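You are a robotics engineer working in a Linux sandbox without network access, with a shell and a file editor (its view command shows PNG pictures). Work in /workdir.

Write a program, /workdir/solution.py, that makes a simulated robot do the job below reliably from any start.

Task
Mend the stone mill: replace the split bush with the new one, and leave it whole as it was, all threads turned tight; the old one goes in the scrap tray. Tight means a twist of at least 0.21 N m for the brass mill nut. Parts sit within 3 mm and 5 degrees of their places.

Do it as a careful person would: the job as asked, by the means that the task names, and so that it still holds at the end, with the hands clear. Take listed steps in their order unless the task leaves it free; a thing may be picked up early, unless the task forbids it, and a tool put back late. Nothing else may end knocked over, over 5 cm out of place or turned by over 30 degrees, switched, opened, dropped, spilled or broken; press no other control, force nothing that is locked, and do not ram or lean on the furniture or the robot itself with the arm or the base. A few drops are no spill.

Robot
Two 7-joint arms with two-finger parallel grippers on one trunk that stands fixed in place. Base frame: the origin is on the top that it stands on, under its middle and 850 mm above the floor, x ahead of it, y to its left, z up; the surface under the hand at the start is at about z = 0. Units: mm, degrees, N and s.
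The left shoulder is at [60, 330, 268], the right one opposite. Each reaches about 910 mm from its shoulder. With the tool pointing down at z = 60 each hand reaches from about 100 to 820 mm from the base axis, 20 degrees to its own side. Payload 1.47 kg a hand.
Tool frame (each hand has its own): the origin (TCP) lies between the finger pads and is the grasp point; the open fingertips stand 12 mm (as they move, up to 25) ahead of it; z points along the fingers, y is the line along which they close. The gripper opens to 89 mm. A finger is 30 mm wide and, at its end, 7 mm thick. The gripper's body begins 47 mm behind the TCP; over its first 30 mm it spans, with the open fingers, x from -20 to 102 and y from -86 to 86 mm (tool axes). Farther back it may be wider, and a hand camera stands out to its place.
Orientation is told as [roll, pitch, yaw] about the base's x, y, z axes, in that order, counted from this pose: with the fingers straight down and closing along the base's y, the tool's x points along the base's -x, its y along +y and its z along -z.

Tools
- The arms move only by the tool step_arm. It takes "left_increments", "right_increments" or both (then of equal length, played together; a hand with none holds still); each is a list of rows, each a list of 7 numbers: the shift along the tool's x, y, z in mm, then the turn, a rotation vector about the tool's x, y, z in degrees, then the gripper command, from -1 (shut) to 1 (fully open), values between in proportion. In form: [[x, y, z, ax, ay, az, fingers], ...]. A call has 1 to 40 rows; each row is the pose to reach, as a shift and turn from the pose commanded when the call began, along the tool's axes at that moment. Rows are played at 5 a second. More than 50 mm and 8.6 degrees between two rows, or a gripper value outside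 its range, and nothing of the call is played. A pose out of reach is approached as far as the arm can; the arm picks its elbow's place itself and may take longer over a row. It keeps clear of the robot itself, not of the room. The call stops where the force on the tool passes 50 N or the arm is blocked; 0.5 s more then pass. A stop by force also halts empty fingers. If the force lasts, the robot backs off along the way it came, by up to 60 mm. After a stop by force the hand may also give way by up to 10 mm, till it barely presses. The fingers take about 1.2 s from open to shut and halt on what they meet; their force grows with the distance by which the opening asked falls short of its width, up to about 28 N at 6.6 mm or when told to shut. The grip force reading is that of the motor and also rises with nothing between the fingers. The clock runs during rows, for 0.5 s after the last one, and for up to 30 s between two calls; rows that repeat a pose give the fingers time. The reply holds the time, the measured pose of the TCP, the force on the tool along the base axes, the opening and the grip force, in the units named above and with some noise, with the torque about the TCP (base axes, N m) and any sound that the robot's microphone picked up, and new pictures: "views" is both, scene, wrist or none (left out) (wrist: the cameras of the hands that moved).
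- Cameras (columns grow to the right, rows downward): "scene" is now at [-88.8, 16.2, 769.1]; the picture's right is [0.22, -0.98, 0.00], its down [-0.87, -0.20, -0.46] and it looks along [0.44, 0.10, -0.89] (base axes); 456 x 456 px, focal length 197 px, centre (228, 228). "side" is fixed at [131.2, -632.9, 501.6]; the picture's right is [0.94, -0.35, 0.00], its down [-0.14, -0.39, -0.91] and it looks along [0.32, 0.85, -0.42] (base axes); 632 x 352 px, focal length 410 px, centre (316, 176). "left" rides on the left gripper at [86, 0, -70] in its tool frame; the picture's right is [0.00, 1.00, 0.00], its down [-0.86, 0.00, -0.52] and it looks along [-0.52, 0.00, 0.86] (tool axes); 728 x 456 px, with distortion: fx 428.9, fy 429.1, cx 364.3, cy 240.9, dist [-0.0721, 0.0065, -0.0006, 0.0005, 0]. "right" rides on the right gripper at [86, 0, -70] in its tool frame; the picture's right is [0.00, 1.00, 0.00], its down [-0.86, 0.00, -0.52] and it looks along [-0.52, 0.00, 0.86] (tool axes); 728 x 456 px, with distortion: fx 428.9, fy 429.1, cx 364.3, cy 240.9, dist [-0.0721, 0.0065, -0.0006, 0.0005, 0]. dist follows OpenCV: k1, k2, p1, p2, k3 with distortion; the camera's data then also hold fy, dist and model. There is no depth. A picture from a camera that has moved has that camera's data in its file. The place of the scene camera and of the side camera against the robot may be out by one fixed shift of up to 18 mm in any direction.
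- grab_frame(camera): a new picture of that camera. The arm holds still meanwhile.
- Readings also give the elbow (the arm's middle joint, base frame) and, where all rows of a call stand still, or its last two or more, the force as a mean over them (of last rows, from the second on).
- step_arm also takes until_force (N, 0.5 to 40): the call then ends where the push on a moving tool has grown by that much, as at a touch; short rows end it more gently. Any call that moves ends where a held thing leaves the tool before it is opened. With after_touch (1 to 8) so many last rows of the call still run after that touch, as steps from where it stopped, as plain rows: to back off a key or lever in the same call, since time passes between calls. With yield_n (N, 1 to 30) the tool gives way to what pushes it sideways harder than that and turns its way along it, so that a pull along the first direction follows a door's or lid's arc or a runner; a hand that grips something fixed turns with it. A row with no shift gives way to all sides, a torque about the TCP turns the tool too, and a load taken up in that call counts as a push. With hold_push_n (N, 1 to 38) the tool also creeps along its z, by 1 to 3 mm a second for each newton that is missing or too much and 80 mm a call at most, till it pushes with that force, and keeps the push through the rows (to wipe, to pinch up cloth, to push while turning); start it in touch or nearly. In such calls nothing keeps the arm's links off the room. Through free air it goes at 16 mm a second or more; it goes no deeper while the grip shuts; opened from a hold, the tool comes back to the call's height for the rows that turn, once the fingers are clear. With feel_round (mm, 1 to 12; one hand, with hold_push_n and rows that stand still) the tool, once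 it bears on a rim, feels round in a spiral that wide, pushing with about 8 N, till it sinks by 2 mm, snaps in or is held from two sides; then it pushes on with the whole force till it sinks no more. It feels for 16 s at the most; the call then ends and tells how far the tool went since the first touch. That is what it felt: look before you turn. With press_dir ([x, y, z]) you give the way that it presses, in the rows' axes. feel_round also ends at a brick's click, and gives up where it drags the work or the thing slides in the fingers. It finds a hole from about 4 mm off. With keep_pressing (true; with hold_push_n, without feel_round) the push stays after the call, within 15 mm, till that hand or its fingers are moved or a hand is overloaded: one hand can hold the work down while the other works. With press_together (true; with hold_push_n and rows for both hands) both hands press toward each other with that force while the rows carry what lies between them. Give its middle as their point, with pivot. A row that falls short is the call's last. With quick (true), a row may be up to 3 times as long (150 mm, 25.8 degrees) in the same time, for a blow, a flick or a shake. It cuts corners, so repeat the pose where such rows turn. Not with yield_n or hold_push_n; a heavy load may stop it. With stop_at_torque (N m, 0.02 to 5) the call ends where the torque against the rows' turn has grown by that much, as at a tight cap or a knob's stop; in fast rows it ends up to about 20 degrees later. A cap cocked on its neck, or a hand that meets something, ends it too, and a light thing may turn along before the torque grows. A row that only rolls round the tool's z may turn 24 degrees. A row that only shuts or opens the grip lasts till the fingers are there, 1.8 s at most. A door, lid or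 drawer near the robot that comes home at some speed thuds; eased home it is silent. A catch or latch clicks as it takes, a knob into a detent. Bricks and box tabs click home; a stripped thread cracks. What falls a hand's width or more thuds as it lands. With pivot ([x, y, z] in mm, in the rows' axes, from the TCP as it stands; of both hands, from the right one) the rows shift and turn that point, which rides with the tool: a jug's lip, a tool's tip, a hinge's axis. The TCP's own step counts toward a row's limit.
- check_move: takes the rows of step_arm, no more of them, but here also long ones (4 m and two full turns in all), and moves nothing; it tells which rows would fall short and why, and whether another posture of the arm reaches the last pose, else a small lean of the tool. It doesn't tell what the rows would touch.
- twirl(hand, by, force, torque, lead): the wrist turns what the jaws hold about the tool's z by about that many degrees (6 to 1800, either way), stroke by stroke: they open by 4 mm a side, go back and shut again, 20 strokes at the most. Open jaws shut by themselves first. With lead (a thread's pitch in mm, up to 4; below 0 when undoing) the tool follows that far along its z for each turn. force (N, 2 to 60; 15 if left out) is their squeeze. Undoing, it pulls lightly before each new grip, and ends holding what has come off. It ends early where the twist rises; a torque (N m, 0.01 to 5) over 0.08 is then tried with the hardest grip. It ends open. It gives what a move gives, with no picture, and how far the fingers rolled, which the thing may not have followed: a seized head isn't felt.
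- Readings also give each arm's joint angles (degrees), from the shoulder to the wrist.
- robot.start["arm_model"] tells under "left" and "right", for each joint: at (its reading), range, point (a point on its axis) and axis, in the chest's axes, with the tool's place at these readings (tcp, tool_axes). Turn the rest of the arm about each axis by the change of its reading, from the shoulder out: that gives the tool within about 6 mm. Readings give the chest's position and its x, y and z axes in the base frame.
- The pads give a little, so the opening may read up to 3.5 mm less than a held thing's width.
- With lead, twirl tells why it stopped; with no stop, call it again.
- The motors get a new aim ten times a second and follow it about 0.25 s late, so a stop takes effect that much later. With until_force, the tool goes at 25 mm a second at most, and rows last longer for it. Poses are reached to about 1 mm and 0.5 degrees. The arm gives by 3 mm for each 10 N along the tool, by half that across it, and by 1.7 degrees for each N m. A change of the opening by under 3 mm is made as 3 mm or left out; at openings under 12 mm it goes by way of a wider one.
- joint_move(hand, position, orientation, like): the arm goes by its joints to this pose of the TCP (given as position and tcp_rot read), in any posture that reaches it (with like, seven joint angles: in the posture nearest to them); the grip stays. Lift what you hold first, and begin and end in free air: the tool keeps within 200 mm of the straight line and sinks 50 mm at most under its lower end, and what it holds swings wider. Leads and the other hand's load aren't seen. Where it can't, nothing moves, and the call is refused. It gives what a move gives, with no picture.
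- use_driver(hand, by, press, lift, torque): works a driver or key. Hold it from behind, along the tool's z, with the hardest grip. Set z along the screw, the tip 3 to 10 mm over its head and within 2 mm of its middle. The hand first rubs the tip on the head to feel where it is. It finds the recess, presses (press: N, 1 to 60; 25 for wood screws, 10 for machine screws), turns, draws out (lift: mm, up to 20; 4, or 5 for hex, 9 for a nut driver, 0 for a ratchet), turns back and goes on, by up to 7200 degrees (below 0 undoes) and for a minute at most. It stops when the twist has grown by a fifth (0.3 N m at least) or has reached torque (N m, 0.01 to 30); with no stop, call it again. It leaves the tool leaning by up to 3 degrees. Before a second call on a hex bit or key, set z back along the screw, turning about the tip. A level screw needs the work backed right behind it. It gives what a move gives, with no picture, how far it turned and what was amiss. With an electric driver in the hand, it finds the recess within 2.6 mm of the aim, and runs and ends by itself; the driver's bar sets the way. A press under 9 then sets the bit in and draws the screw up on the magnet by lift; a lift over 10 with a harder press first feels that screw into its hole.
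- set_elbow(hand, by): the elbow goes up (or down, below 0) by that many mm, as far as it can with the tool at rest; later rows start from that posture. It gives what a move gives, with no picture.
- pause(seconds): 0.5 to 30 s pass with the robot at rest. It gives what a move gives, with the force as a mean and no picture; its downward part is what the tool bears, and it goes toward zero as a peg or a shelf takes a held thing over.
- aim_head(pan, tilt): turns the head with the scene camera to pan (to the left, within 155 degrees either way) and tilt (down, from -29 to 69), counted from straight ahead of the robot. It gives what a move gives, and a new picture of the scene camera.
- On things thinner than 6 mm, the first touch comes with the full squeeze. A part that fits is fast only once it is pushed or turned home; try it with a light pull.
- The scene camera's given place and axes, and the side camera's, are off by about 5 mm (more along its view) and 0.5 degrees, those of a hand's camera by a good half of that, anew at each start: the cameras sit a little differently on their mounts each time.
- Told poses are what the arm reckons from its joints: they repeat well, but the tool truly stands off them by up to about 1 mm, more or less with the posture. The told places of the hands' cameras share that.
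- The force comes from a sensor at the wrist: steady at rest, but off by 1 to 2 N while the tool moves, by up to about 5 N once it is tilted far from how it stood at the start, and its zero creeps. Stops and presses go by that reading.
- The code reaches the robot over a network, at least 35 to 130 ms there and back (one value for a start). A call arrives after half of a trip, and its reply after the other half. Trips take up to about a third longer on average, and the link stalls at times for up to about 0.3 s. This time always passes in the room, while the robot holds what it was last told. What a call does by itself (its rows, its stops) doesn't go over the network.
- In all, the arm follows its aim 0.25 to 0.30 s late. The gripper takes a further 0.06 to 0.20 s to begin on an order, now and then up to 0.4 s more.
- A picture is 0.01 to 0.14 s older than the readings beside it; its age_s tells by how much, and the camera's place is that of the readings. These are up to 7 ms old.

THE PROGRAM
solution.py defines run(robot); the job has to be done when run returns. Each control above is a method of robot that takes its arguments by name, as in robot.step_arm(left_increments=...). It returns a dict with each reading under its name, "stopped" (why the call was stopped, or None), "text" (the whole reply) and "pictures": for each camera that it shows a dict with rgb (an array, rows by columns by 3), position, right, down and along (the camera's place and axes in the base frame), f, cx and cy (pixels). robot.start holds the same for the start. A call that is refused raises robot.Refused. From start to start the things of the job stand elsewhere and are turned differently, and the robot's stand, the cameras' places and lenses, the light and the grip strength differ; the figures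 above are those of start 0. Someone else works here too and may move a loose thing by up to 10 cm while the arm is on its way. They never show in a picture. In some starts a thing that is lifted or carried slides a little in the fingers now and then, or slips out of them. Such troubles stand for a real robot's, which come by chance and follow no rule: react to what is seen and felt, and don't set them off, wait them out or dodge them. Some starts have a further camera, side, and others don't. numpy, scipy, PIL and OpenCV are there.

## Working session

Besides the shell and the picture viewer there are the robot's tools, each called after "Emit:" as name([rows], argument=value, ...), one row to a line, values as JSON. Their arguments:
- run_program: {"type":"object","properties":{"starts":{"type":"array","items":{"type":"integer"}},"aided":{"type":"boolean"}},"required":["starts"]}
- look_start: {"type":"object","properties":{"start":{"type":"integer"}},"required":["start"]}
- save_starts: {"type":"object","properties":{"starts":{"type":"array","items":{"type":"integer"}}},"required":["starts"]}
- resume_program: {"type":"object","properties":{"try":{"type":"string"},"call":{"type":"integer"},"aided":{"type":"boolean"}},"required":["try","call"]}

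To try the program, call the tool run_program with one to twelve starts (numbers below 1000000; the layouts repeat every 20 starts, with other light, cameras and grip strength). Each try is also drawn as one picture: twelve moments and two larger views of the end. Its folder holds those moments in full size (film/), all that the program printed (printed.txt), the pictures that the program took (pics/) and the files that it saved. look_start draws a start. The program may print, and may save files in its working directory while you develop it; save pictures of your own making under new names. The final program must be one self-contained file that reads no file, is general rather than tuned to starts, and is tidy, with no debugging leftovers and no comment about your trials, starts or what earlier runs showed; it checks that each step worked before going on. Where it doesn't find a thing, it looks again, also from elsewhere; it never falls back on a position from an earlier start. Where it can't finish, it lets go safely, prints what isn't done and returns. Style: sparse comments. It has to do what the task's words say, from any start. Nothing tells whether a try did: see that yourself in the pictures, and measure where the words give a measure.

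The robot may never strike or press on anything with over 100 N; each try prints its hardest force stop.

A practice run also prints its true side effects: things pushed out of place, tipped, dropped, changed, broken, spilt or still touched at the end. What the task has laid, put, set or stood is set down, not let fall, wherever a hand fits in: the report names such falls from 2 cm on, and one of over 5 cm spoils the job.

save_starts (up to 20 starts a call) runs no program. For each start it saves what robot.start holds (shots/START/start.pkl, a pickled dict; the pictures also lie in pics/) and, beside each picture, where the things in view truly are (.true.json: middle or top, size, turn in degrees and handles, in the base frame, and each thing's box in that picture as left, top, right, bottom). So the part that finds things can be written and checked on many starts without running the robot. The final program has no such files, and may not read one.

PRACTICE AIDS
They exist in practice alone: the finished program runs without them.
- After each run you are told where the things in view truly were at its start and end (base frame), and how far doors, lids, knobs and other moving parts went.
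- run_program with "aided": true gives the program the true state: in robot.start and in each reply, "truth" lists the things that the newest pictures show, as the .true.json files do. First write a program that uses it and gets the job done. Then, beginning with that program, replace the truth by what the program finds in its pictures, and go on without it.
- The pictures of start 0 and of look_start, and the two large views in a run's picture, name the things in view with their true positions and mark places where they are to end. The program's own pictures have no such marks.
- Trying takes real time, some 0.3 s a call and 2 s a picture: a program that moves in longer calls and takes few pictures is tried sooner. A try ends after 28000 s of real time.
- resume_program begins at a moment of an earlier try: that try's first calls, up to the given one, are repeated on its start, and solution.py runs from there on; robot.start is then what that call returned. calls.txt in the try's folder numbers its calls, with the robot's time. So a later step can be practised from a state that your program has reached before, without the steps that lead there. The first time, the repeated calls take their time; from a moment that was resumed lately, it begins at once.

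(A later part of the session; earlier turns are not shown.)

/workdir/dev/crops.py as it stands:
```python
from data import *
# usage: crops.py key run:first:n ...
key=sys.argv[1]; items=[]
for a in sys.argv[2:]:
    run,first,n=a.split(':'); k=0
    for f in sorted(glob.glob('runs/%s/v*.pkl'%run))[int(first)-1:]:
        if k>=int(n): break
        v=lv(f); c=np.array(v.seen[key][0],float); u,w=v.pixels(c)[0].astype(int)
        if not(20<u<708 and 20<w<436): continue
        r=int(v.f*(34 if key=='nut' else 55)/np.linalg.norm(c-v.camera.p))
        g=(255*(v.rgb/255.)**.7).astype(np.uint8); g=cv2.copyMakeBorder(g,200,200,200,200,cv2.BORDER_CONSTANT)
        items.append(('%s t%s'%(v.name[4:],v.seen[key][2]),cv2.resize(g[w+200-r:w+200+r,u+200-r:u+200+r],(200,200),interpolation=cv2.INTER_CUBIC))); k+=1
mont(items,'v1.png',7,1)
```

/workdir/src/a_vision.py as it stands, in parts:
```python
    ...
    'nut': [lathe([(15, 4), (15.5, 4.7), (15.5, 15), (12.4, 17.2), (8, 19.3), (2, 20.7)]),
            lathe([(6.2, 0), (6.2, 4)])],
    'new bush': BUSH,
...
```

```bash
cd /workdir && cat src/f_job.py; cat dev/debug.py dev/inject.py dev/plan1.py
```

```text
STROKE, THREAD = 270.0, 2320.0   # degrees: one sweep of the wrist, and the nut's whole way
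TIGHT = 0.27                     # N m


class Job(Handling):
    def __init__(self, robot):
        super().__init__(robot)
        self.stone_axes = None
        self.threaded = True
        self.undone = 0.0
        self.unloaded = self.untwisted = 0.0

    def steps(self):
        right, left = self.right, self.left
        return [('find the mill', right, self.find_board),
                ('set up the left camera', left, self.set_up_camera),
                ('find the new bush', left, lambda arm: self.locate(arm, 'new bush')),
                ('set up the right camera', right, self.set_up_camera),
                ('find the scrap tray', right, lambda arm: self.locate(arm, 'tray')),
                ('take off the nut', right, self.take_off_nut),
                ('take off the top stone', right, lambda arm: self.clear_away(arm, 'stone')),
                ('put the split bush in the scrap tray', right, self.scrap_old_bush),
                ('fit the new bush', left, lambda arm: self.slide_on(arm, 'new bush')),
                ('put the top stone back', right, lambda arm: self.slide_on(arm, 'stone')),
                ('screw the nut on tight', right, self.fit_nut)]

    def find_board(self, _):
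        self.rest(self.left)
        self.rest(self.right)
        for pan, tilt in ((0, 62), (35, 55), (-35, 55), (0, 40)):
            mill = find_mill(View(self.robot.aim_head(pan=pan, tilt=tilt)['pictures']['scene']))
            if mill:
                self.bench = Bench(mill)
                return
        raise Mishap('the mill is not in sight')

    def set_up_camera(self, arm):
        """Look at the seated nut from several sides to learn its place and how the hand's camera sits."""
        bench = self.bench
        arm.open(70)
        arm.fix, sightings = np.zeros(6), []
        for wrist, height, aside in ((0, 290, 0), (-90, 215, 60), (-90, 175, 0), (0, 170, 0), (90, 175, 0),
                                     (90, 215, -60)):
            nut = bench.at['nut']
            R = hand_axes(arm.facing(nut.shifted(400 * UP)) - wrist)
            pose = Pose(nut.at_height(height).p + aside * R[:, 1], R)
            if arm.reaches([pose]):
                self.travel(arm, pose)
                view = arm.look()
                nut = spot_in(view, 'nut', nut, 150)
                if nut:
                    sightings += matching(view, 'nut', nut, 0.6)[:1]
                    bench.at['nut'] = nut
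        if len(sightings) < 4:
            self.rest(arm)
            raise Mishap('the nut is not in sight')
        arm.fix, nut, miss = calibrate(sightings, bench.at['nut'])
        if miss > 1.2:
            raise Mishap('the views of the nut disagree')
        if apart(nut, bench.board) < 35:
            bench.board = Pose(nut.at_height(BOARD).p, bench.board.R)
        for name in ('bed', 'stone', 'old bush', 'nut'):
            bench.at[name] = Pose([*nut.p[:2], bench.at[name].p[2]], bench.board.R)
        views = [view for view, _, _ in sightings[:4]]
        bench.at['stone'] = refine(views, 'stone', bench.at['stone'], [0, 0, 0, 0, 0, 30])[0]
        self.stone_axes = bench.at['stone'].R

    def seat(self, name):
        return Pose(self.bench.at['bed'].p, self.stone_axes).at_height(NUT_SEAT if name == 'nut' else BED_TOP)

    def seated(self, arm, name):
        error = self.seat(name).inverse() * self.locate(arm, name)
        return np.linalg.norm(error.p) < 3 and (name != 'stone' or abs(heading(error.R[:, 0])) < 4)

    def threaded_nut(self):
        """The nut's pose as the turns so far give it."""
        return self.seat('nut').shifted(UP * np.clip(self.undone, 0, THREAD) * PITCH / 360)

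    def nut_grip(self, arm):
        _, _, height, depth = GRIP['nut']
        return Pose(self.threaded_nut()((height + depth) * UP), hand_axes(heading(arm.tool.R[:, 0])))

    def regrip_nut(self, arm, wrist):
        self.bench.at['nut'] = self.threaded_nut()
        arm.open(GRIP['nut'][1])
        if abs(wrist - arm.wrist) > 3:
            arm.roll(wrist - arm.wrist)
        arm.settle(self.nut_grip(arm))
        self.untwisted = arm.twist
        self.shut_on(arm, 'nut')

    def nut_holds(self, arm):
        """Pull lightly: True if the thread holds the nut, and then the hand is back where it was."""
        start = arm.tool
        for rise in (2.5, 2.0):
            arm.step(arm.rows([arm.tool.shifted(rise * UP)] * 3))
            if arm.force[2] < self.unloaded - 3.2:
                arm.step(arm.rows([arm.tool.shifted(-rise * UP)]))
                return True
        return arm.tool.p[2] < start.p[2] + 2

    def unscrew(self, arm):
        """Undo the nut stroke by stroke until it comes away in the hand."""
        self.approach(arm, 'nut')
        arm.roll(STROKE / 2 - arm.wrist)
        self.unloaded = arm.force[2]
        self.grip(arm, 'nut', self.nut_grip(arm))
        self.undone -= arm.roll(-20, rate=2)
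        for _ in range(16):
            self.undone -= arm.roll(-STROKE / 2 - arm.wrist, PITCH)
            hold = arm.tool.inverse() * Pose(arm.tool.at_height(self.threaded_nut().p[2]).p)
            if not self.nut_holds(arm):
                self.threaded = False
                arm.held, arm.hold = 'nut', hold
                return self.lift(arm)
            self.regrip_nut(arm, STROKE / 2)
        raise Mishap('the nut does not come off')

    def clear_away(self, arm, name):
        for _ in range(3):
            pose = self.locate(arm, name)
            if pose.tilt < 5 and abs(pose.p[2] - BOARD) < 3:
                return
            self.pick(arm, name)
            self.put_aside(arm)
        raise Mishap(f'the {name} does not stand on the board')

    def take_off_nut(self, arm):
        if self.bench.on_spindle(self.locate(arm, 'nut')):
            self.unscrew(arm)
            self.put_aside(arm)
        self.clear_away(arm, 'nut')

    def scrap_old_bush(self, arm):
        bench = self.bench
        self.locate(arm, 'tray')
        for _ in range(5):
            if not arm.held and bench.in_tray(self.locate(arm, 'old bush')):
                return
            place = bench.at['tray'].at_height(TRAY_FLOOR)
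            if not arm.held:
                self.pick(arm, 'old bush', place)
            tool, view = self.carry(arm, [place], 45)
            if not self.see(view, 'tray'):
                raise Mishap('the tray is not where it was')
            if apart(bench.at['tray'], place) < 12:
                self.set_down(arm, tool)
        raise Mishap('the split bush is not in the tray')

    def over_spindle(self, arm, name):
        """Fetch the part and hold it above the spindle."""
        self.pick(arm, name, self.seat(name))
        lean = lean_of(arm.hold)
        for _ in range(3):
            seat = self.seat(name)
            self.follow_mill(self.carry(arm, [seat], SPINDLE_TOP + MARGIN - seat.p[2])[1])
            if abs(lean_of(arm.hold) - lean) > (12 if name == 'stone' else 4):
                raise Mishap(f'the {name} has turned in the fingers')
            if apart(self.seat(name), seat) < 5:
                return
        raise Mishap('the mill does not keep its place')

    def line_up(self, arm):
        axes = self.stone_axes if arm.held == 'stone' else upright(arm.load).R
        for above in (10, 4):
            arm.settle(Pose(self.bench.at['bed'].p, axes).at_height(SPINDLE_TOP + above) * arm.hold.inverse())

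    def slide_on(self, arm, name):
        if self.seated(arm, name):
            return
        self.over_spindle(arm, name)
        self.line_up(arm)
        for push, feel in ((1.5, False), (4, True), (4, True), (4, False)):
            arm.follow([arm.tool.shifted(UP * (BED_TOP - 10 - arm.load.p[2]))], 3, until_force=TOUCH[name] + push)
            if arm.load.p[2] < BED_TOP + 6:
                self.release(arm, Pose(self.seat(name).p, upright(arm.load).R))
                if self.seated(arm, name):
                    return
                break
            if feel:
                arm.feel_for_hole(8)
            if apart(arm.load, self.seat(name)) > 6:
                break
        raise Mishap(f'the {name} does not go onto the spindle')

    def start_nut(self, arm):
        self.over_spindle(arm, 'nut')
        self.unloaded = arm.force[2]
        for _ in range(3):
            arm.roll(-STROKE / 2 - arm.wrist)
            self.line_up(arm)
            arm.follow([arm.tool.shifted(-16 * UP)], 1.5, until_force=TOUCH['nut'])
            if arm.load.p[2] > THREAD_START + 2:
                arm.feel_for_hole(6)
            turned = arm.roll(STROKE / 2 - arm.wrist, PITCH, rate=12, hold_push_n=4, stop_at_torque=0.15)
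            if self.nut_holds(arm):
                self.threaded, self.undone, arm.held = True, THREAD - turned, None
                return
            self.lift(arm)
        raise Mishap('the nut does not take the thread')

    def run_nut_down(self, arm):
        """One stroke: brisk, or slow once little thread is left; True if the nut seems to bear."""
        self.regrip_nut(arm, -STROKE / 2)
        for by, rate in [(STROKE, 22)] if self.undone > 1.6 * STROKE else [(STROKE / 2, 4)] * 2:
            self.undone -= arm.roll(by, PITCH, rate, stop_at_torque=0.08)
            if arm.stopped or arm.twist - self.untwisted > 0.08:
                return True
        return False

    def tighten(self, arm):
        """Turn in small steps up to the twist wanted, on which the fingers may slip; False if the nut is still free."""
        peak = 0.0
        for _ in range(4):
            self.regrip_nut(arm, min(arm.wrist, 60))
            twists = [0.0]
            for _ in range(20):
                arm.roll(np.clip(15 * (TIGHT + 0.05 - twists[-1]), 1, 2.5))
                twists.append(arm.twist - self.untwisted)
                peak = max(peak, np.mean(twists[-2:]))
                if peak >= TIGHT:
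                    return True
                if len(twists) > 5 and peak < 0.06:
                    return False
            if peak >= TIGHT - 0.03:
                return True
        raise Mishap('the nut does not get tight')

    def fit_nut(self, arm):
        if self.threaded:
            self.approach(arm, 'nut')
        else:
            self.start_nut(arm)
        if not any(self.run_nut_down(arm) and self.tighten(arm) for _ in range(18)):
            raise Mishap('the nut does not come down')
        arm.open(GRIP['nut'][1])
        arm.follow([backed(arm.tool)], 15)
        view = arm.look()
        self.follow_mill(view)
        nut, miss = refine([view], 'nut', self.seat('nut'), [0, 0, 8, 0, 0, 0])
        if miss < 2.5 and nut.p[2] > NUT_SEAT + 2.5:
            self.bench.at['nut'], self.undone = nut, (nut.p[2] - NUT_SEAT) * 360 / PITCH
            self.take_off_nut(arm)
            raise Mishap('the nut jammed above its seat')

    def attempt(self, arm, action):
        for _ in range(8):
            try:
                if self.bench:
                    self.take_over(arm)
                action(arm)
                return True
            except Exception as mishap:
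                print('Trying again:', mishap)
                self.recover(arm)
                if isinstance(mishap, OutOfReach):
                    arm = self.other(arm)
        return False


def run(robot):
    job = Job(robot)
    steps = job.steps()
    while steps and job.attempt(*steps[0][1:]):
        steps.pop(0)
    job.rest(job.right)
    job.rest(job.left)
    if steps:
        print('Not done:', '; '.join(text for text, _, _ in steps))
    else:
        print('The mill is mended.')


# ---- development wrapper ----
import pickle as _pk, time as _time, traceback as _tb, sys as _sys
_KEY={'brass mill nut':'nut','top millstone':'stone','new bush':'new','split bush':'old','scrap tray':'tray','stone mill bed':'bed'}
_S=dict(seen={},n=0,calls=0,job=None,t=0)
_LOG=open('log.txt','w')
def _p(*a):
    print(*a,file=_LOG,flush=True)
def _f(v,k=1): return '['+' '.join('%.*f'%(k,x) for x in np.ravel(v))+']'
def _ps(P): return 'None' if P is None else '%s h%.0f t%.1f'%(_f(P.p),heading(P.R[:,0]),P.tilt)
def _truth(d):
    t=d.get('truth')
    if not t: return
    if isinstance(t,dict): t=t['things']
    for x in t:
        k=_KEY.get(x['name'])
        if k:
            v=(x['centre'],x['yaw'],x['tilt'],x['foot_top_z'][0]); o=_S['seen'].get(k)
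            if v!=o:
                _S['seen'][k]=v
                _p('        TRUE',k,_f(v[0],0),'yaw',v[1],'tilt',v[2],'foot',v[3])
def _inhand(d,h):
    job=_S['job']; arm=job and getattr(job,h)
    if arm and arm.held:
        k=arm.held.split()[0]; t=_S['seen'].get(k)
        if t and 'truth' in d:
            R=Rotation.from_euler('xyz',d[h+'_tcp_rot'],degrees=True).as_matrix()@np.diag([-1,1,-1]); c=R.T@(np.array(t[0])-d[h+'_position'])
            o=_S.get('ih')
            if o is None or o[0]!=k: _S['ih']=(k,c)
            elif np.linalg.norm(c-o[1])>2.2: _p('        SLID',k,_f(c-o[1]),'tilt',t[2]); _S['ih']=(k,c)
    elif arm: _S['ih']=None
class _Proxy:
    def __init__(s,r): s.r=r; s.start=r.start; s.Refused=r.Refused; _truth(r.start)
    def __getattr__(s,name):
        f=getattr(s.r,name)
        def call(**k):
            who='/'.join(fr.name for fr in _tb.extract_stack()[-6:-1] if fr.name not in('step','attempt','run','w','<lambda>','call'))
            try: d=f(**k)
            except s.Refused as e: _p('REFUSED',name,who,e); raise
            _S['calls']+=1
            h=k.get('hand') or ('left' if 'left_increments' in k else 'right')
            if name=='check_move': _p('   #%d check'%_S['calls'],d['text'][:110].replace('\n',' '))
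            elif name in('grab_frame','aim_head'):
                _S['n']+=1; (cn,c),=[(a,b) for a,b in d['pictures'].items() if a==k.get('camera','scene')]
                _truth(d); job=_S['job']; arm=getattr(job,cn,None)
                c=dict(c); c['rgb']=cv2.imencode('.jpg',np.ascontiguousarray(c['rgb'][...,::-1]),[cv2.IMWRITE_JPEG_QUALITY,97,cv2.IMWRITE_JPEG_SAMPLING_FACTOR,cv2.IMWRITE_JPEG_SAMPLING_FACTOR_444])[1]
                pp=lambda P:None if P is None else (P.p,P.R)
                _pk.dump(dict(pic=c,cam=cn,who=who,seen=dict(_S['seen']),fix=arm.fix if arm else np.zeros(6),tool=arm and pp(arm.tool),gap=arm and arm.gap,held=arm and arm.held,hold=arm and pp(arm.hold),at=job.bench and {a:pp(b) for a,b in job.bench.at.items()}),open('v%03d.pkl'%_S['n'],'wb'))
                _p('   #%d PIC v%03d'%(_S['calls'],_S['n']),cn,who)
            else:
                ex=' | '.join(l for l in d['text'].split('\n') if not l.startswith(('left','right','chest','head','time')))
                o=' '.join('%s=%s'%(a[:5],b) for a,b in k.items() if a in('until_force','hold_push_n','stop_at_torque','feel_round'))
                _S['t']=d['time']
                _p('   #%d t%.0f'%(_S['calls'],d['time']),h[0],who,o,_f(d[h+'_position']),_f(d[h+'_tcp_rot']),'F',_f(d[h+'_contact_force']),'Tz',d[h+'_torque'][2],'gap',d[h+'_finger_gap'],'q3,7 %.0f %.0f'%(d[h+'_joint angles'][2],d[h+'_joint angles'][6]),ex[:170])
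                _truth(d); _inhand(d,h)
            return d
        return call
def _wrap(owner,name,show):
    f=getattr(owner,name) if isinstance(owner,type) else owner[name]
    def w(*a,**k):
        r=f(*a,**k); _p('  >',name,show(a,r)); return r
    if isinstance(owner,type): setattr(owner,name,w)
    else: owner[name]=w
_g=globals()
_wrap(_g,'spot_in',lambda a,r:'%s %s'%(a[1],_ps(r)))
_wrap(_g,'triangulate',lambda a,r:'%s %s'%(a[1],_ps(r)))
_wrap(_g,'calibrate',lambda a,r:'%s %s miss %.2f n%d'%(_f(r[0],2),_ps(r[1]),r[2],len(a[0])))
_wrap(View,'rim_centre',lambda a,r:None if r is None else _f(r,2))
_wrap(Handling,'see',lambda a,r:'%s %s %s'%(a[2],r,_ps(a[0].bench.at[a[2]])))
_wrap(Handling,'levelled',lambda a,r:_ps(r))
_wrap(_g,'slid_hold',lambda a,r:'%s seen %s believed %s'%(a[1],_ps(r),_ps(a[2])))
_wrap(Handling,'grasp',lambda a,r:'%s %s %s lean %s'%(a[1].hand,a[2],_ps(r),r and round(lean_of(r.inverse()*a[0].bench.at[a[2]]))))
_wrap(Job,'tighten',lambda a,r:'%s undone %.0f'%(r,a[0].undone))
_att=Job.attempt
_stp=Job.steps
def _steps(s):
    _S['steps']=_stp(s); return list(_S['steps'])[_S.get('first',0):]
Job.steps=_steps
def _attempt(s,arm,action):
    _S['job']=s; _p('== STEP',[t for t,_,a in _S['steps'] if a==action],arm.hand,_S['calls'])
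    _save(s); return _att(s,arm,action)
def _plain(o):
    if isinstance(o,Pose): return ('POSE',o.p,o.R)
    if isinstance(o,dict): return {k:_plain(v) for k,v in o.items()}
    if isinstance(o,(Arm,Bench)): return ('OBJ',{k:_plain(v) for k,v in vars(o).items() if k!='robot'})
    return o
def _save(s): _pk.dump({k:_plain(v) for k,v in vars(s).items() if k!='robot'},open('state%03d.pkl'%_S['calls'],'wb'))
Job.attempt=_attempt
_print=print
def print(*a,**k):
    if 'file' in k: return _print(*a,**k)
    _print('t%.0f'%_S['t'],*a); _p('!!',*a)
_run=run
def run(robot):
    t0=_time.time()
    try: _run(_Proxy(robot))
    except Exception: _p(_tb.format_exc()); print(_tb.format_exc()[-400:])
    print('real %.0f calls %d pics %d'%(_time.time()-t0,_S['calls'],_S['n']))

# ---- practice only: let go of a part on its way, to exercise the recovery ----
_BEDS=[(335,96),(250,70),(265,15),(305,69),(246,-30),(276,-4),(286,82),(285,-30),(262,-54),(318,81),(260,-10),(254,-29),(261,-168),(350,-18),(287,90),(280,16),(268,-84),(267,-60),(255,1),(240,27)]
_S['plan']=None
_fol=Arm.follow
def _follow(s,poses,step=40,**o):
    if s.held and _sys._getframe(1).f_code.co_name=='travel':
        if _S['plan'] is None:
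            b=np.array(_S['seen']['bed'][0][:2]); k=int(np.argmin(np.linalg.norm(np.array(_BEDS)-b,axis=1))); _S['plan']=list(_PLANS.get(k,[])); _p('PLAN',k,_S['plan'])
        bed=_S['job'].bench.at['bed']
        for item in _S['plan']:
            name,way,r=item
            d=np.array([apart(p*s.hold,bed) for p in poses])
            if name==s.held and ((way=='off' and d[0]<10 and d[-1]>100) or (way=='on' and d[-1]<10 and d[0]>100)):
                _S['plan'].remove(item)
                fine=[p for a,b in zip([s.tool]+poses,poses) for p in between(a,b,2)]
                at=min(fine,key=lambda p:abs(apart(p*s.hold,bed)-r))
                k=int((d<r).sum() if way=='off' else (d>r).sum())
                _fol(s,poses[:k]+[at],step)
                print('INJECTED drop of',name,way,r,_f(s.load.p))
                s.robot.step_arm(**s.increments([[0]*6+[min(1,(s.gap+(40 if name=='stone' else 24))/44.4-1)]]*2))
                s.read(s.robot.step_arm(**s.increments([[0]*6+[-1]])))
                if s.dropped: raise Mishap(f'the {s.held} slipped out of the fingers')
                return _fol(s,poses[k:],step,**o)
    return _fol(s,poses,step,**o)
Arm.follow=_follow

_PLANS={0:[('nut','off',35),('new bush','on',70)],1:[('nut','off',75),('old bush','off',70)],2:[('stone','off',30)],3:[('stone','off',80),('nut','on',40)],
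4:[('old bush','off',30),('new bush','on',108)],5:[('old bush','off',130),('stone','on',100)],6:[('new bush','on',30),('nut','on',80)],7:[('stone','on',40)],
8:[('nut','off',100),('new bush','on',50)],9:[('old bush','off',90),('nut','on',12)],10:[('stone','off',130),('new bush','on',85)],11:[('nut','off',18),('stone','on',70)]}
```

```bash
cd /workdir && ls dev runs && cat dev/tri.py dev/cases.py dev/data.py dev/nutshape.py dev/mock.py
```

```text
dev:
after.sh
aided0.py
base.py
build.sh
cam.py
cases.py
crops.py
data.py
debug.py
f1.pkl
f1.py
f2.py
f3.py
f4.py
fixes.pkl
h1.py
h2.py
h3.py
h4.py
hues.py
inject.py
kin.py
lg.py
m2.py
mock.py
mont.py
nutm.py
nutshape.py
o1.py
o2.py
pk.py
plan1.py
probe1.py
probe2.py
prog.py
short.py
src_007
src_011
t1.py
t17.py
t2.py
t3.py
t4.py
tri.py
z1.py
z2.py

runs:
002_start19
003_start19
004_start19
005_start0
005_start19
006_start0
006_start1
006_start19
006_start2
007_start10
007_start11
007_start12
007_start3
007_start4
007_start5
007_start6
007_start7
007_start8
007_start9
008_start12
009_start12
010_start10
010_start12
010_start13
010_start14
010_start15
010_start16
010_start17
010_start18
010_start19
010_start9
011_start20
011_start21
011_start22
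011_start23
011_start24
011_start25
011_start26
011_start27
011_start28
011_start29
011_start30
011_start31
from cases import *
import prog,time
verbose=len(sys.argv)>2
for c in CASES:
    if len(sys.argv)>1 and not any(w in '%s %s %d'%c[:3] for w in sys.argv[1].split(',')): continue
    vs=groups(c[0],c[2],c[3]); name=c[1]; b=bench_of(vs[-1]); t=vs[-1].seen[name.split()[0]]; t0=time.time()
    rival={'nut':'new bush','new bush':'nut'}.get(name)
    if rival in b.at:
        for v in vs: v.hide(SHAPE[rival],b.at[rival],2)
    def show(p,miss,ag,h,r): print('      d%.1f t%.0f h%.0f miss %.2f ag %.3f hole %s r %.3f'%(np.linalg.norm(p(MIDDLE[name]*UP)-t[0]),p.tilt,heading(p.axis),miss,ag,h,r))
    prog.DEBUG=show if verbose else None
    pts=[p for p in glimpses(vs,name) if -10<p[2]<160 and b.board.inverse()(p)[1]>-150 and abs(b.board.inverse()(p)[0])<480]
    res=[pose_about([v.screened(lambda q:b.height(q,0,[name]),p) for v in vs],name,p) for p in pts]
    res=sorted([r for r in res if r[0]],key=lambda r:-r[1])
    print(c[0][4:],name,c[2],'true t%d:'%t[2],len(pts),'pts',' | '.join('d%.1f t%.0f r%.2f'%(np.linalg.norm(p(MIDDLE[name]*UP)-t[0]),p.tilt,r) for p,r in res[:3]),'%.0fs'%(time.time()-t0),flush=True)
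from data import *
def bench_of(v):
    b=Bench(v.at['bed']); b.at=dict(v.at); return b
def groups(run,first,n):
    return [lv('runs/%s/v%03d.pkl'%(run,k)) for k in range(first,first+n)]
# run, key, first view, count
CASES=[('011_start21','nut',18,2),('011_start21','nut',24,2),('011_start20','nut',18,2),('011_start21','nut',38,2),('011_start26','nut',36,2),('011_start28','nut',18,2),('011_start31','nut',18,3),
('011_start23','nut',49,2),('011_start29','nut',34,3),('011_start29','nut',37,3),
('011_start24','new bush',30,3),('011_start24','new bush',33,3),('011_start24','new bush',40,3),('011_start20','new bush',30,2),('011_start26','new bush',27,2),('011_start30','new bush',30,2),('010_start19','new bush',27,2),
('011_start24','old bush',24,2),('010_start17','old bush',27,2),('011_start23','stone',21,3),('011_start23','stone',24,3),('011_start23','stone',27,3),('011_start23','stone',30,3),('011_start23','stone',33,3),('011_start22','stone',21,2),('011_start25','stone',31,2),('011_start27','stone',30,2),('011_start30','stone',21,2)]
if __name__=='__main__':
    import subprocess
    for s in (22,25,27,30):
        print(s,subprocess.run("sed -n '/INJECTED drop of stone/,$p' runs/011_start%d/log.txt | grep -o 'PIC v0.. \\w* \\S*search\\|levelled.*\\|TRUE stone.*' | head -6 | cut -c1-60| paste -sd'|'"%s,shell=True,capture_output=True,text=True).stdout)
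    for c in CASES:
        vs=groups(c[0],c[2],c[3]); print(c,[v.who.split('/')[-2][:3] for v in vs],vs[-1].seen[c[1].split()[0]])
import sys,glob,pickle,numpy as np,cv2
sys.path.insert(0,'/workdir/src'); sys.path.insert(0,'/workdir/dev')
from prog import *
from pk import mont
def load(f,fix=np.zeros(6)):
    d,p,R,seen,gap=pickle.load(open(f,'rb')); (cn,c),=d['pictures'].items()
    v=View(c,fix,Pose(p,R),gap) if cn in('left','right') else View(c)
    v.cn,v.seen,v.rgb,v.name=cn,seen,c['rgb'],f.split('/')[-1][:-4]; return v
def paint(v,items,pts=()):
    im=v.rgb.copy()
    for m,col in items:
        cs=cv2.findContours(m.astype(np.uint8),cv2.RETR_LIST,cv2.CHAIN_APPROX_NONE)[0]; cv2.drawContours(im,cs,-1,col,1)
    return im
def lv(f):
    d=pickle.load(open(f,'rb')); c=dict(d['pic']); c['rgb']=cv2.imdecode(c['rgb'],1)[...,::-1].copy()
    v=View(c,d['fix'],Pose(*d['tool']),d['gap']) if d['tool'] else View(c)
    v.rgb,v.seen,v.who,v.held,v.gap=c['rgb'],d['seen'],d['who'],d['held'],d['gap']; v.hold=d['hold'] and Pose(*d['hold'])
    v.at=d['at'] and {k:Pose(*p) for k,p in d['at'].items()}; v.name=f.split('/')[-2].replace('start','')+'/'+f.split('/')[-1][:-4]; v.cn=d['cam']
    return v
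def meta(f): return pickle.load(open(f,'rb'))
def ps(P): return 'None' if P is None else '%s h%.0f t%.1f'%(P.p.round(1),heading(P.R[:,0]),P.tilt)
from cases import *
import prog
sets=[]
for c in CASES:
    if c[1]!='nut' or c[:3] in (('011_start29','nut',34),): continue
    vs=groups(c[0],c[2],c[3]); b=bench_of(vs[-1]); t=vs[-1].seen['nut']; p=np.array(t[0],float)
    vs=[v.screened(lambda q:b.height(q,0,['nut']),p) for v in vs]
    P,r=pose_about(vs,'nut',p)
    if abs(P.tilt-t[2])>abs(180-P.tilt-t[2]): P=P.turned(turn(P.R[:,0],180),P(10*UP))
    S=[]
    for v in vs:
        m=silhouette(v,'nut',P); bl=[x for x in v.blobs('nut',100)[1::2]]
        if bl:
            x=max(bl,key=lambda x:x.overlap(m))
            if x.overlap(m)>0.7 and len(x.edge)>15: S.append((v,'nut',x.edge))
    sets.append((c,t,P,S))
def shape(q):
    rb,z0,z1,r,d1,d2,top=q
    return [lathe([(r,z0),(r,z1),(0.8*r,z1+d1*(top-z1)),(0.5*r,z1+d2*(top-z1)),(1.5,top)]),lathe([(rb,0),(rb,z0)])]
def res(x):
    sh=shape(x[:7]); out=[]
    for k,(c,t,P,S) in enumerate(sets):
        y=x[8+5*k:13+5*k]; Q=P*Pose(y[:3],spun([y[3],y[4],0]))
        out+=[v.distance(sh,Q,e)-x[7] for v,_,e in S]
    return np.concatenate(out+[x[8:]/20,[x[7]*10]])
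x0=np.r_[6.2,4,15,15.4,.4,.77,20.7,0,np.zeros(5*len(sets))]
r=least_squares(res,x0,loss='cauchy',f_scale=0.7,max_nfev=30); print(r.x[:8].round(2), np.mean(np.minimum(abs(res(x0)),4)),np.mean(np.minimum(abs(r.fun),4)))
prog.SHAPE['nut']=shape(r.x[:7])
for c,t,P,S in sets:
    o=[]
    for Q in (P,P.turned(turn(P.R[:,0],180),P(10*UP))):
        Q,m=fit(S,'nut',Q,[30,30,30,60,60,60]); o.append('t%.0f miss %.2f dz %.1f'%(Q.tilt,m,Q(10*UP)[2]-t[0][2]))
    print(c[0],c[2],t[2],len(S),o)
import sys,time,pickle; sys.path.insert(0,'/workdir/dev')
import prog; from prog import *
class R:
    class Refused(Exception): pass
    def __init__(s):
        s.start=pickle.load(open('/workdir/shots/0/start.pkl','rb')); s.d=dict(s.start); s.n=0; s.w=22
    def pose(s,h): return Pose(s.d[h+'_position'],Rotation.from_euler('xyz',s.d[h+'_tcp_rot'],degrees=True).as_matrix()@np.diag([-1,1,-1]))
    def put(s,h,P):
        s.d[h+'_position']=P.p; s.d[h+'_tcp_rot']=Rotation.from_matrix(P.R@np.diag([-1,1,-1])).as_euler('xyz',degrees=True)
        a=getattr(job,h); q=[0]*7; q[6]=a.wrist_at(P)*-a.side; s.d[h+'_joint angles']=q
    def check_move(s,**k): s.n+=1; assert len(list(k.values())[0])<=40; return {'text':'every row is in reach'}
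    def joint_move(s,hand,position,orientation,like): s.d[hand+'_position']=position; s.d[hand+'_tcp_rot']=orientation; s.put(hand,s.pose(hand)); return s.d
    def step_arm(s,**k):
        h='left' if 'left_increments' in k else 'right'; rows=np.array(k[h+'_increments']); P0=s.pose(h); a=getattr(job,h); s.d['stopped']=None
        for r in rows:
            P=P0*Pose(r[:3],spun(r[3:6]))
            if 'until_force' in k and a.held and P.p[2]<P0.p[2] and (P*a.hold)(part_points(a.held))[:,2].min()<8+4*(a.held=='nut' and (P*a.hold).tilt<20): s.d['stopped']='touch'; break
        s.put(h,P); s.d[h+'_finger_gap']=s.w if r[6]==-1 else (r[6]+1)*44.4; return s.d
robot=R(); job=Job(robot); job.bench=b=Bench(Pose([280,30,8],turn(UP,90))); job.stone_axes=b.board.R
b.at['tray']=b.board*Pose([-243,0,0]); b.at['new bush']=b.board*Pose([270,80,0])
Arm.look=lambda s:type('V',(),{'hide':lambda *a:None})(); prog.slid_hold=lambda *a:None; Handling.see=lambda *a:True
job.rest(job.left); job.rest(job.right)
_rel=Handling.release
def rel(s,arm,pose): print('   put',arm.held,pose.p.round(),'tilt',round(pose.tilt),'lean',round(Pose(pose.p,-arm.tool.R).tilt)); _rel(s,arm,pose)
Handling.release=rel
_g=Handling.note_hold
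def nh(s,arm,name): _g(s,arm,name); print('   took',name,'rel lean',round(lean_of(arm.hold)),'slant',round(Pose([0,0,0],-arm.tool.R).tilt),'hold',arm.hold(GRIP[name][2]*UP).round(1),'wrist',round(arm.wrist))
Handling.note_hold=nh
def lying(name,along,across,h,tilt,z): 
    A=turn(UP,h)@turn(ACROSS,tilt); return Pose(b.board([along,across,z])-A@[0,0,MIDDLE[name]],A)
if __name__!="__main__": cases=[]
else: cases=[('new bush',job.left,b.at['new bush']),('new bush',job.left,lying('new bush',200,0,30,96,13.9)),('new bush',job.left,lying('new bush',150,60,200,96,13.9)),
 ('new bush',job.left,lying('new bush',72,30,160,96,44)),('old bush',job.right,lying('old bush',-160,85,100,96,13.9)),
 ('nut',job.right,lying('nut',-160,85,100,90,15)),('nut',job.right,lying('nut',-160,85,100,180,10.7)),('nut',job.right,lying('nut',-70,0,0,0,40)),('nut',job.right,lying('nut',-70,0,0,90,45))]
for name,arm,pose in cases:
    keep=dict(b.at); b.at[name]=pose; robot.w=GRIP[name][0]; t=time.time(); robot.n=0; print(name,pose.p.round(),round(pose.tilt))
    if name!='nut': b.at['stone']=b.board*Pose([-180,-60,0])if name=='new bush' else b.board*Pose([180,-50,0]); b.at.pop('nut')
    if name=='new bush': b.at.pop('old bush')
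    try:
        job.take_over(arm); place=b.at['tray'].at_height(12) if name=='old bush' else job.seat(name)
        job.pick(arm,name,place); tool,_=job.carry(arm,[place],45); print('   final tilt',round(arm.load.tilt),'lean',round(Pose([0,0,0],-arm.tool.R).tilt))
    except Mishap as e: print('   MISHAP',e)
    print('   %.1f s, %d checks'%(time.time()-t,robot.n)); arm.open(60); b.at=keep; job.mislaid.clear()
```

```bash
cd /workdir; diff dev/src_011/b_find.py src/b_find.py | head -120
```

```text
2c2
< 
---
> DEBUG=None
98,99c98,130
< def triangulate(views, name, allowed):
<     """The part in whatever way it lies, from two views or more; or None."""
---
> def glimpses(views, name):
>     """Points at which two views see something of the part's colour and about its size."""
>     points = []
>     for first, second in combinations(views, 2):
>         for pair in product(first.blobs(feature(name), 150), second.blobs(feature(name), 150)):
>             point, gap = meeting_point(*pair)
>             sizes = [b.area * (np.linalg.norm(point - b.view.camera.p) / b.view.f) ** 2 for b in pair]
>             if gap < 12 and 200 < min(sizes) and max(sizes) < 2500:
>                 if all(np.linalg.norm(point - known) > 10 for known in points):
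>                     points.append(point)
>     return points
> 
> 
> def agreement(views, key, pose):
>     """How well the shape at this pose covers the best blob of each view, from 0 to 1."""
>     models = [silhouette(view, key, pose) & ~view.hidden for view in views]
>     overlaps = [max((b.overlap(m) for b in v.blobs(key, m.sum() / 5)), default=0) for v, m in zip(views, models)]
>     return np.average(overlaps, weights=[m.sum() + 1 for m in models])
> 
> 
> def hole_shows(views, nut):
>     """Above 0 if the views that face the nut's underside show its dark hole, below 0 if they show none."""
>     votes = []
>     for view in views:
>         if unit(nut.p - view.camera.p) @ nut.axis > 0.5:
>             hole, ring = (view.sample(view.value * ~view.hidden, nut(lathe([(r, 0)]))[None]) for r in (1.5, 9))
>             if hole.min() > 0:
>                 votes.append(1 if hole.mean() < 0.7 * np.median(ring) else -1)
>     return np.sign(sum(votes))
> 
> 
> def pose_about(views, name, point):
>     """The part's pose about that point in whatever way it lies, and a rating of it up to about 1."""
104c135
<                      for R in (np.eye(3), *(turn([np.cos(b), np.sin(b), 0], 20) for b in np.arange(4) * np.pi / 2))]
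---
>                      for R in (np.eye(3), *(turn([np.cos(b), np.sin(b), 0], 25) for b in np.arange(4) * np.pi / 2))]
106,125c137,154
<         attitudes = [np.eye(3)] + [turn(UP, a) @ turn(ACROSS, b) for a in range(0, 360, 30) for b in (50, 95, 140)]
<         attitudes.append(turn(ACROSS, 180))
<     points = []
<     for first, second in combinations(views, 2):
<         for pair in product(first.blobs(key, 150), second.blobs(key, 150)):
<             point, gap = meeting_point(*pair)
<             sizes = [b.area * (np.linalg.norm(point - b.view.camera.p) / b.view.f) ** 2 for b in pair]
<             if gap < 12 and 250 < min(sizes) and max(sizes) < 2500 and allowed(point):
<                 if all(np.linalg.norm(point - known) > 6 for known, _ in points):
<                     points.append((point, pair))
<     best = (None, 1.6)
<     for point, pair in points:
<         guesses = [Pose(point - R @ inner, R) for R in attitudes]
<         guesses.sort(key=lambda g: -sum(b.overlap(silhouette(b.view, key, g)) for b in pair))
<         spread = [30, 30, 30, 60, 60, 60]
<         for guess in guesses[:4]:
<             guess = fit([sighting(b, key, guess) for b in pair], name, guess, spread)[0]
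<             if sum(bool(matching(view, key, guess, 0.6)) for view in views) >= 2:
<                 best = min(best, refine(views, name, guess, spread), key=lambda r: r[1])
<     return best[0]
---
>         attitudes = [turn(UP, a) @ turn(ACROSS, b) for a in range(0, 360, 30) for b in (45, 90, 135)]
>         attitudes += [np.eye(3), turn(ACROSS, 180)]
>     guesses = sorted((Pose(point - R @ inner, R) for R in attitudes), key=lambda g: -agreement(views, key, g))[:5]
>     if name == 'nut':
>         guesses += [g.turned(turn(g.R[:, 0], 180), point) for g in guesses] + [Pose(point - inner)]
>     best, spread = (None, 0.0), [30, 30, 30, 60, 60, 60]
>     for pose in guesses:
>         for least in (0.2, 0.4):
>             sightings = [s for view in views for s in matching(view, key, pose, least)[:1]]
>             pose, miss = fit(sightings, name, pose, spread) if len(sightings) > 1 else (pose, np.inf)
>         if name == 'stone' and miss < 3:
>             pose, miss = refine(views, name, pose, spread)
>         rating = agreement(views, key, pose) - miss / 10
>         if name == 'nut':
>             rating += 0.05 * hole_shows(views, pose) + 0.02 * (pose.tilt < 10)
>         if DEBUG: DEBUG(pose, miss, agreement(views, key, pose), name == 'nut' and hole_shows(views, pose), rating)
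>         best = max(best, (pose, rating), key=lambda b: b[1])
>     return best
```

```bash
cd /workdir && sed -i 's/lathe(\[(6.2, 0), (6.2, 4)\])\]/lathe([(8.8, -0.5), (8.8, 4)])]/' src/a_vision.py && sed -i 's/for r in (1.5, 9))/for r in (1.5, 7))/' src/b_find.py && dev/build.sh && time python3 dev/tri.py nut v 2>&1 | awk '/^      /{print; next}{print}' | grep -v "r 0.[0-5]\|r -" | cut -c1-130 | awk '!seen[$0]++'
```

```text
      d1.4 t178 h-114 miss 0.35 ag 0.984 hole -1 r 0.899
      d1.4 t133 h-162 miss 0.52 ag 0.971 hole -1 r 0.869
      d1.2 t46 h15 miss 0.51 ag 0.973 hole 0 r 0.923
      d1.3 t133 h-168 miss 0.56 ag 0.969 hole -1 r 0.863
      d1.2 t45 h15 miss 0.51 ag 0.971 hole 0 r 0.920
      d1.3 t2 h63 miss 0.35 ag 0.983 hole 0 r 0.968
start21 nut 18 true t0: 1 pts d1.3 t2 r0.97 1s
      d1.1 t177 h-177 miss 0.32 ag 0.984 hole -1 r 0.902
      d1.1 t133 h-166 miss 0.52 ag 0.970 hole -1 r 0.868
      d1.0 t45 h13 miss 0.56 ag 0.971 hole 0 r 0.915
      d1.1 t133 h-166 miss 0.53 ag 0.972 hole -1 r 0.870
      d1.0 t47 h14 miss 0.53 ag 0.971 hole 0 r 0.918
      d1.1 t3 h3 miss 0.32 ag 0.984 hole 0 r 0.972
      d1.1 t133 h-166 miss 0.53 ag 0.972 hole -1 r 0.869
start21 nut 24 true t0: 1 pts d1.1 t3 r0.97 1s
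      d2.3 t139 h-30 miss 0.58 ag 0.958 hole -1 r 0.850
      d1.4 t40 h150 miss 0.48 ag 0.968 hole 0 r 0.919
      d2.3 t139 h-30 miss 0.58 ag 0.957 hole -1 r 0.849
      d1.5 t40 h150 miss 0.45 ag 0.966 hole 0 r 0.921
      d1.4 t39 h149 miss 0.46 ag 0.969 hole 0 r 0.924
      d2.4 t139 h-30 miss 0.58 ag 0.960 hole -1 r 0.852
start20 nut 18 true t38: 1 pts d1.4 t39 r0.92 2s
      d1.4 t103 h-73 miss 0.89 ag 0.911 hole -1 r 0.772
      d1.4 t103 h-73 miss 0.91 ag 0.912 hole -1 r 0.771
      d1.5 t82 h108 miss 0.62 ag 0.943 hole 0 r 0.880
      d1.5 t82 h108 miss 0.62 ag 0.942 hole 0 r 0.880
      d1.5 t82 h108 miss 0.62 ag 0.939 hole 0 r 0.877
      d1.4 t104 h-72 miss 0.89 ag 0.913 hole -1 r 0.774
      d1.4 t104 h-72 miss 0.89 ag 0.916 hole -1 r 0.777
start21 nut 38 true t85: 1 pts d1.5 t82 r0.88 2s
      d1.0 t102 h-35 miss 0.74 ag 0.905 hole 0 r 0.831
      d1.0 t80 h148 miss 0.53 ag 0.925 hole 0 r 0.873
      d1.0 t80 h148 miss 0.53 ag 0.926 hole 0 r 0.873
      d1.0 t102 h-35 miss 0.74 ag 0.904 hole 0 r 0.830
      d1.0 t80 h148 miss 0.53 ag 0.923 hole 0 r 0.870
      d1.0 t65 h149 miss 0.69 ag 0.920 hole 0 r 0.851
start26 nut 36 true t84: 1 pts d1.0 t80 r0.87 2s
      d2.8 t116 h-86 miss 0.90 ag 0.888 hole 0 r 0.798
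      d3.5 t134 h-105 miss 0.87 ag 0.891 hole 0 r 0.804
      d2.8 t116 h-86 miss 0.90 ag 0.891 hole 0 r 0.801
      d2.9 t116 h-86 miss 0.90 ag 0.889 hole 0 r 0.799
      d2.8 t116 h-87 miss 0.89 ag 0.888 hole 0 r 0.799
      d2.1 t44 h75 miss 0.95 ag 0.883 hole 0 r 0.788
      d2.0 t44 h75 miss 0.95 ag 0.883 hole 0 r 0.788
      d2.1 t44 h75 miss 0.95 ag 0.884 hole 0 r 0.789
      d2.1 t44 h75 miss 0.95 ag 0.882 hole 0 r 0.787
start28 nut 18 true t38: 1 pts d3.5 t134 r0.80 3s
      d1.8 t96 h-120 miss 0.39 ag 0.946 hole 0 r 0.907
      d0.2 t139 h90 miss 0.50 ag 0.946 hole 0 r 0.896
      d0.6 t83 h60 miss 0.43 ag 0.950 hole 0 r 0.907
      d1.1 t40 h-95 miss 0.43 ag 0.955 hole 0 r 0.912
      d0.4 t140 h89 miss 0.51 ag 0.945 hole -1 r 0.844
      d1.1 t40 h-95 miss 0.43 ag 0.954 hole 0 r 0.911
      d1.1 t40 h-95 miss 0.43 ag 0.956 hole 0 r 0.913
      d7.5 t38 h99 miss 1.07 ag 0.848 hole 0 r 0.741
      d1.7 t96 h-121 miss 0.41 ag 0.938 hole 0 r 0.898
      d0.6 t83 h60 miss 0.42 ag 0.947 hole 0 r 0.906
      d1.5 t39 h-97 miss 0.52 ag 0.939 hole 0 r 0.887
      d1.7 t96 h-121 miss 0.41 ag 0.938 hole 0 r 0.897
      d0.8 t141 h87 miss 0.56 ag 0.932 hole 0 r 0.876
      d0.5 t83 h60 miss 0.42 ag 0.950 hole 0 r 0.908
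      d1.6 t39 h19 miss 1.18 ag 0.864 hole 0 r 0.746
      d4.8 t98 h-122 miss 0.28 ag 0.944 hole -1 r 0.866
      d8.9 t145 h87 miss 0.48 ag 0.931 hole -1 r 0.834
      d4.2 t36 h-94 miss 0.43 ag 0.938 hole 0 r 0.896
      d0.8 t83 h59 miss 0.33 ag 0.936 hole 0 r 0.903
      d1.8 t143 h88 miss 0.51 ag 0.930 hole -1 r 0.828
      d4.1 t36 h-94 miss 0.43 ag 0.937 hole 0 r 0.895
      d24.0 t24 h28 miss 1.06 ag 0.875 hole 0 r 0.770
start31 nut 18 true t84: 4 pts d1.1 t40 r0.91 | d0.5 t83 r0.91 | d0.8 t83 r0.90 8s
      d1.8 t1 h150 miss 0.54 ag 0.968 hole 0 r 0.934
      d1.8 t137 h179 miss 0.58 ag 0.960 hole -1 r 0.852
      d1.6 t47 h3 miss 0.60 ag 0.962 hole 0 r 0.902
      d1.8 t179 h-35 miss 0.54 ag 0.968 hole -1 r 0.864
      d1.9 t133 h-177 miss 0.60 ag 0.962 hole -1 r 0.853
      d1.6 t47 h3 miss 0.60 ag 0.961 hole 0 r 0.901
      d1.6 t47 h3 miss 0.60 ag 0.963 hole 0 r 0.903
start23 nut 49 true t0: 1 pts d1.8 t1 r0.93 2s
start29 nut 34 true t125: 0 pts  0s
      d1.3 t54 h112 miss 0.69 ag 0.958 hole 0 r 0.889
      d1.3 t54 h112 miss 0.69 ag 0.957 hole 0 r 0.889
      d7.6 t29 h-133 miss 1.18 ag 0.921 hole 0 r 0.803
      d3.3 t126 h-68 miss 0.67 ag 0.948 hole 1 r 0.930
      d3.3 t126 h-68 miss 0.67 ag 0.947 hole 1 r 0.930
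      d3.4 t126 h-68 miss 0.67 ag 0.947 hole 1 r 0.930
      d7.9 t151 h47 miss 1.18 ag 0.923 hole -1 r 0.755
      d1.3 t54 h112 miss 0.69 ag 0.957 hole 0 r 0.888
start29 nut 37 true t125: 1 pts d3.3 t126 r0.93 3s
real	0m26.255s
user	0m28.357s
sys	0m0.195s
```

```bash
cd /workdir && python3 dev/nutshape.py; python3 dev/crops.py nut 011_start31:18:3 011_start28:18:2 011_start21:38:2 011_start29:37:3 011_start20:18:2
```

```text
[ 8.81  5.01 15.39 15.99  0.67  1.06 19.09 -0.08] 1.0090857306591616 0.6000855714252674
011_start21 18 0 2 ['t2 miss 0.39 dz -0.7', 't178 miss 0.39 dz -0.3']
011_start21 24 0 2 ['t2 miss 0.42 dz -0.3', 't178 miss 0.42 dz 0.1']
011_start20 18 38 2 ['t36 miss 0.52 dz -1.2', 't141 miss 0.57 dz -1.4']
011_start21 38 85 2 ['t83 miss 0.54 dz -0.1', 't97 miss 1.03 dz 1.0']
011_start26 36 84 2 ['t81 miss 1.15 dz 0.1', 't84 miss 1.75 dz 3.5']
011_start28 18 38 2 ['t39 miss 0.73 dz -2.4', 't139 miss 0.81 dz -4.0']
011_start31 18 84 2 ['t83 miss 0.34 dz -2.3', 't98 miss 0.35 dz -2.4']
011_start23 49 0 2 ['t1 miss 0.60 dz -0.3', 't179 miss 0.60 dz 0.1']
011_start29 37 125 2 ['t128 miss 0.55 dz -2.4', 't46 miss 0.79 dz -2.2']
```

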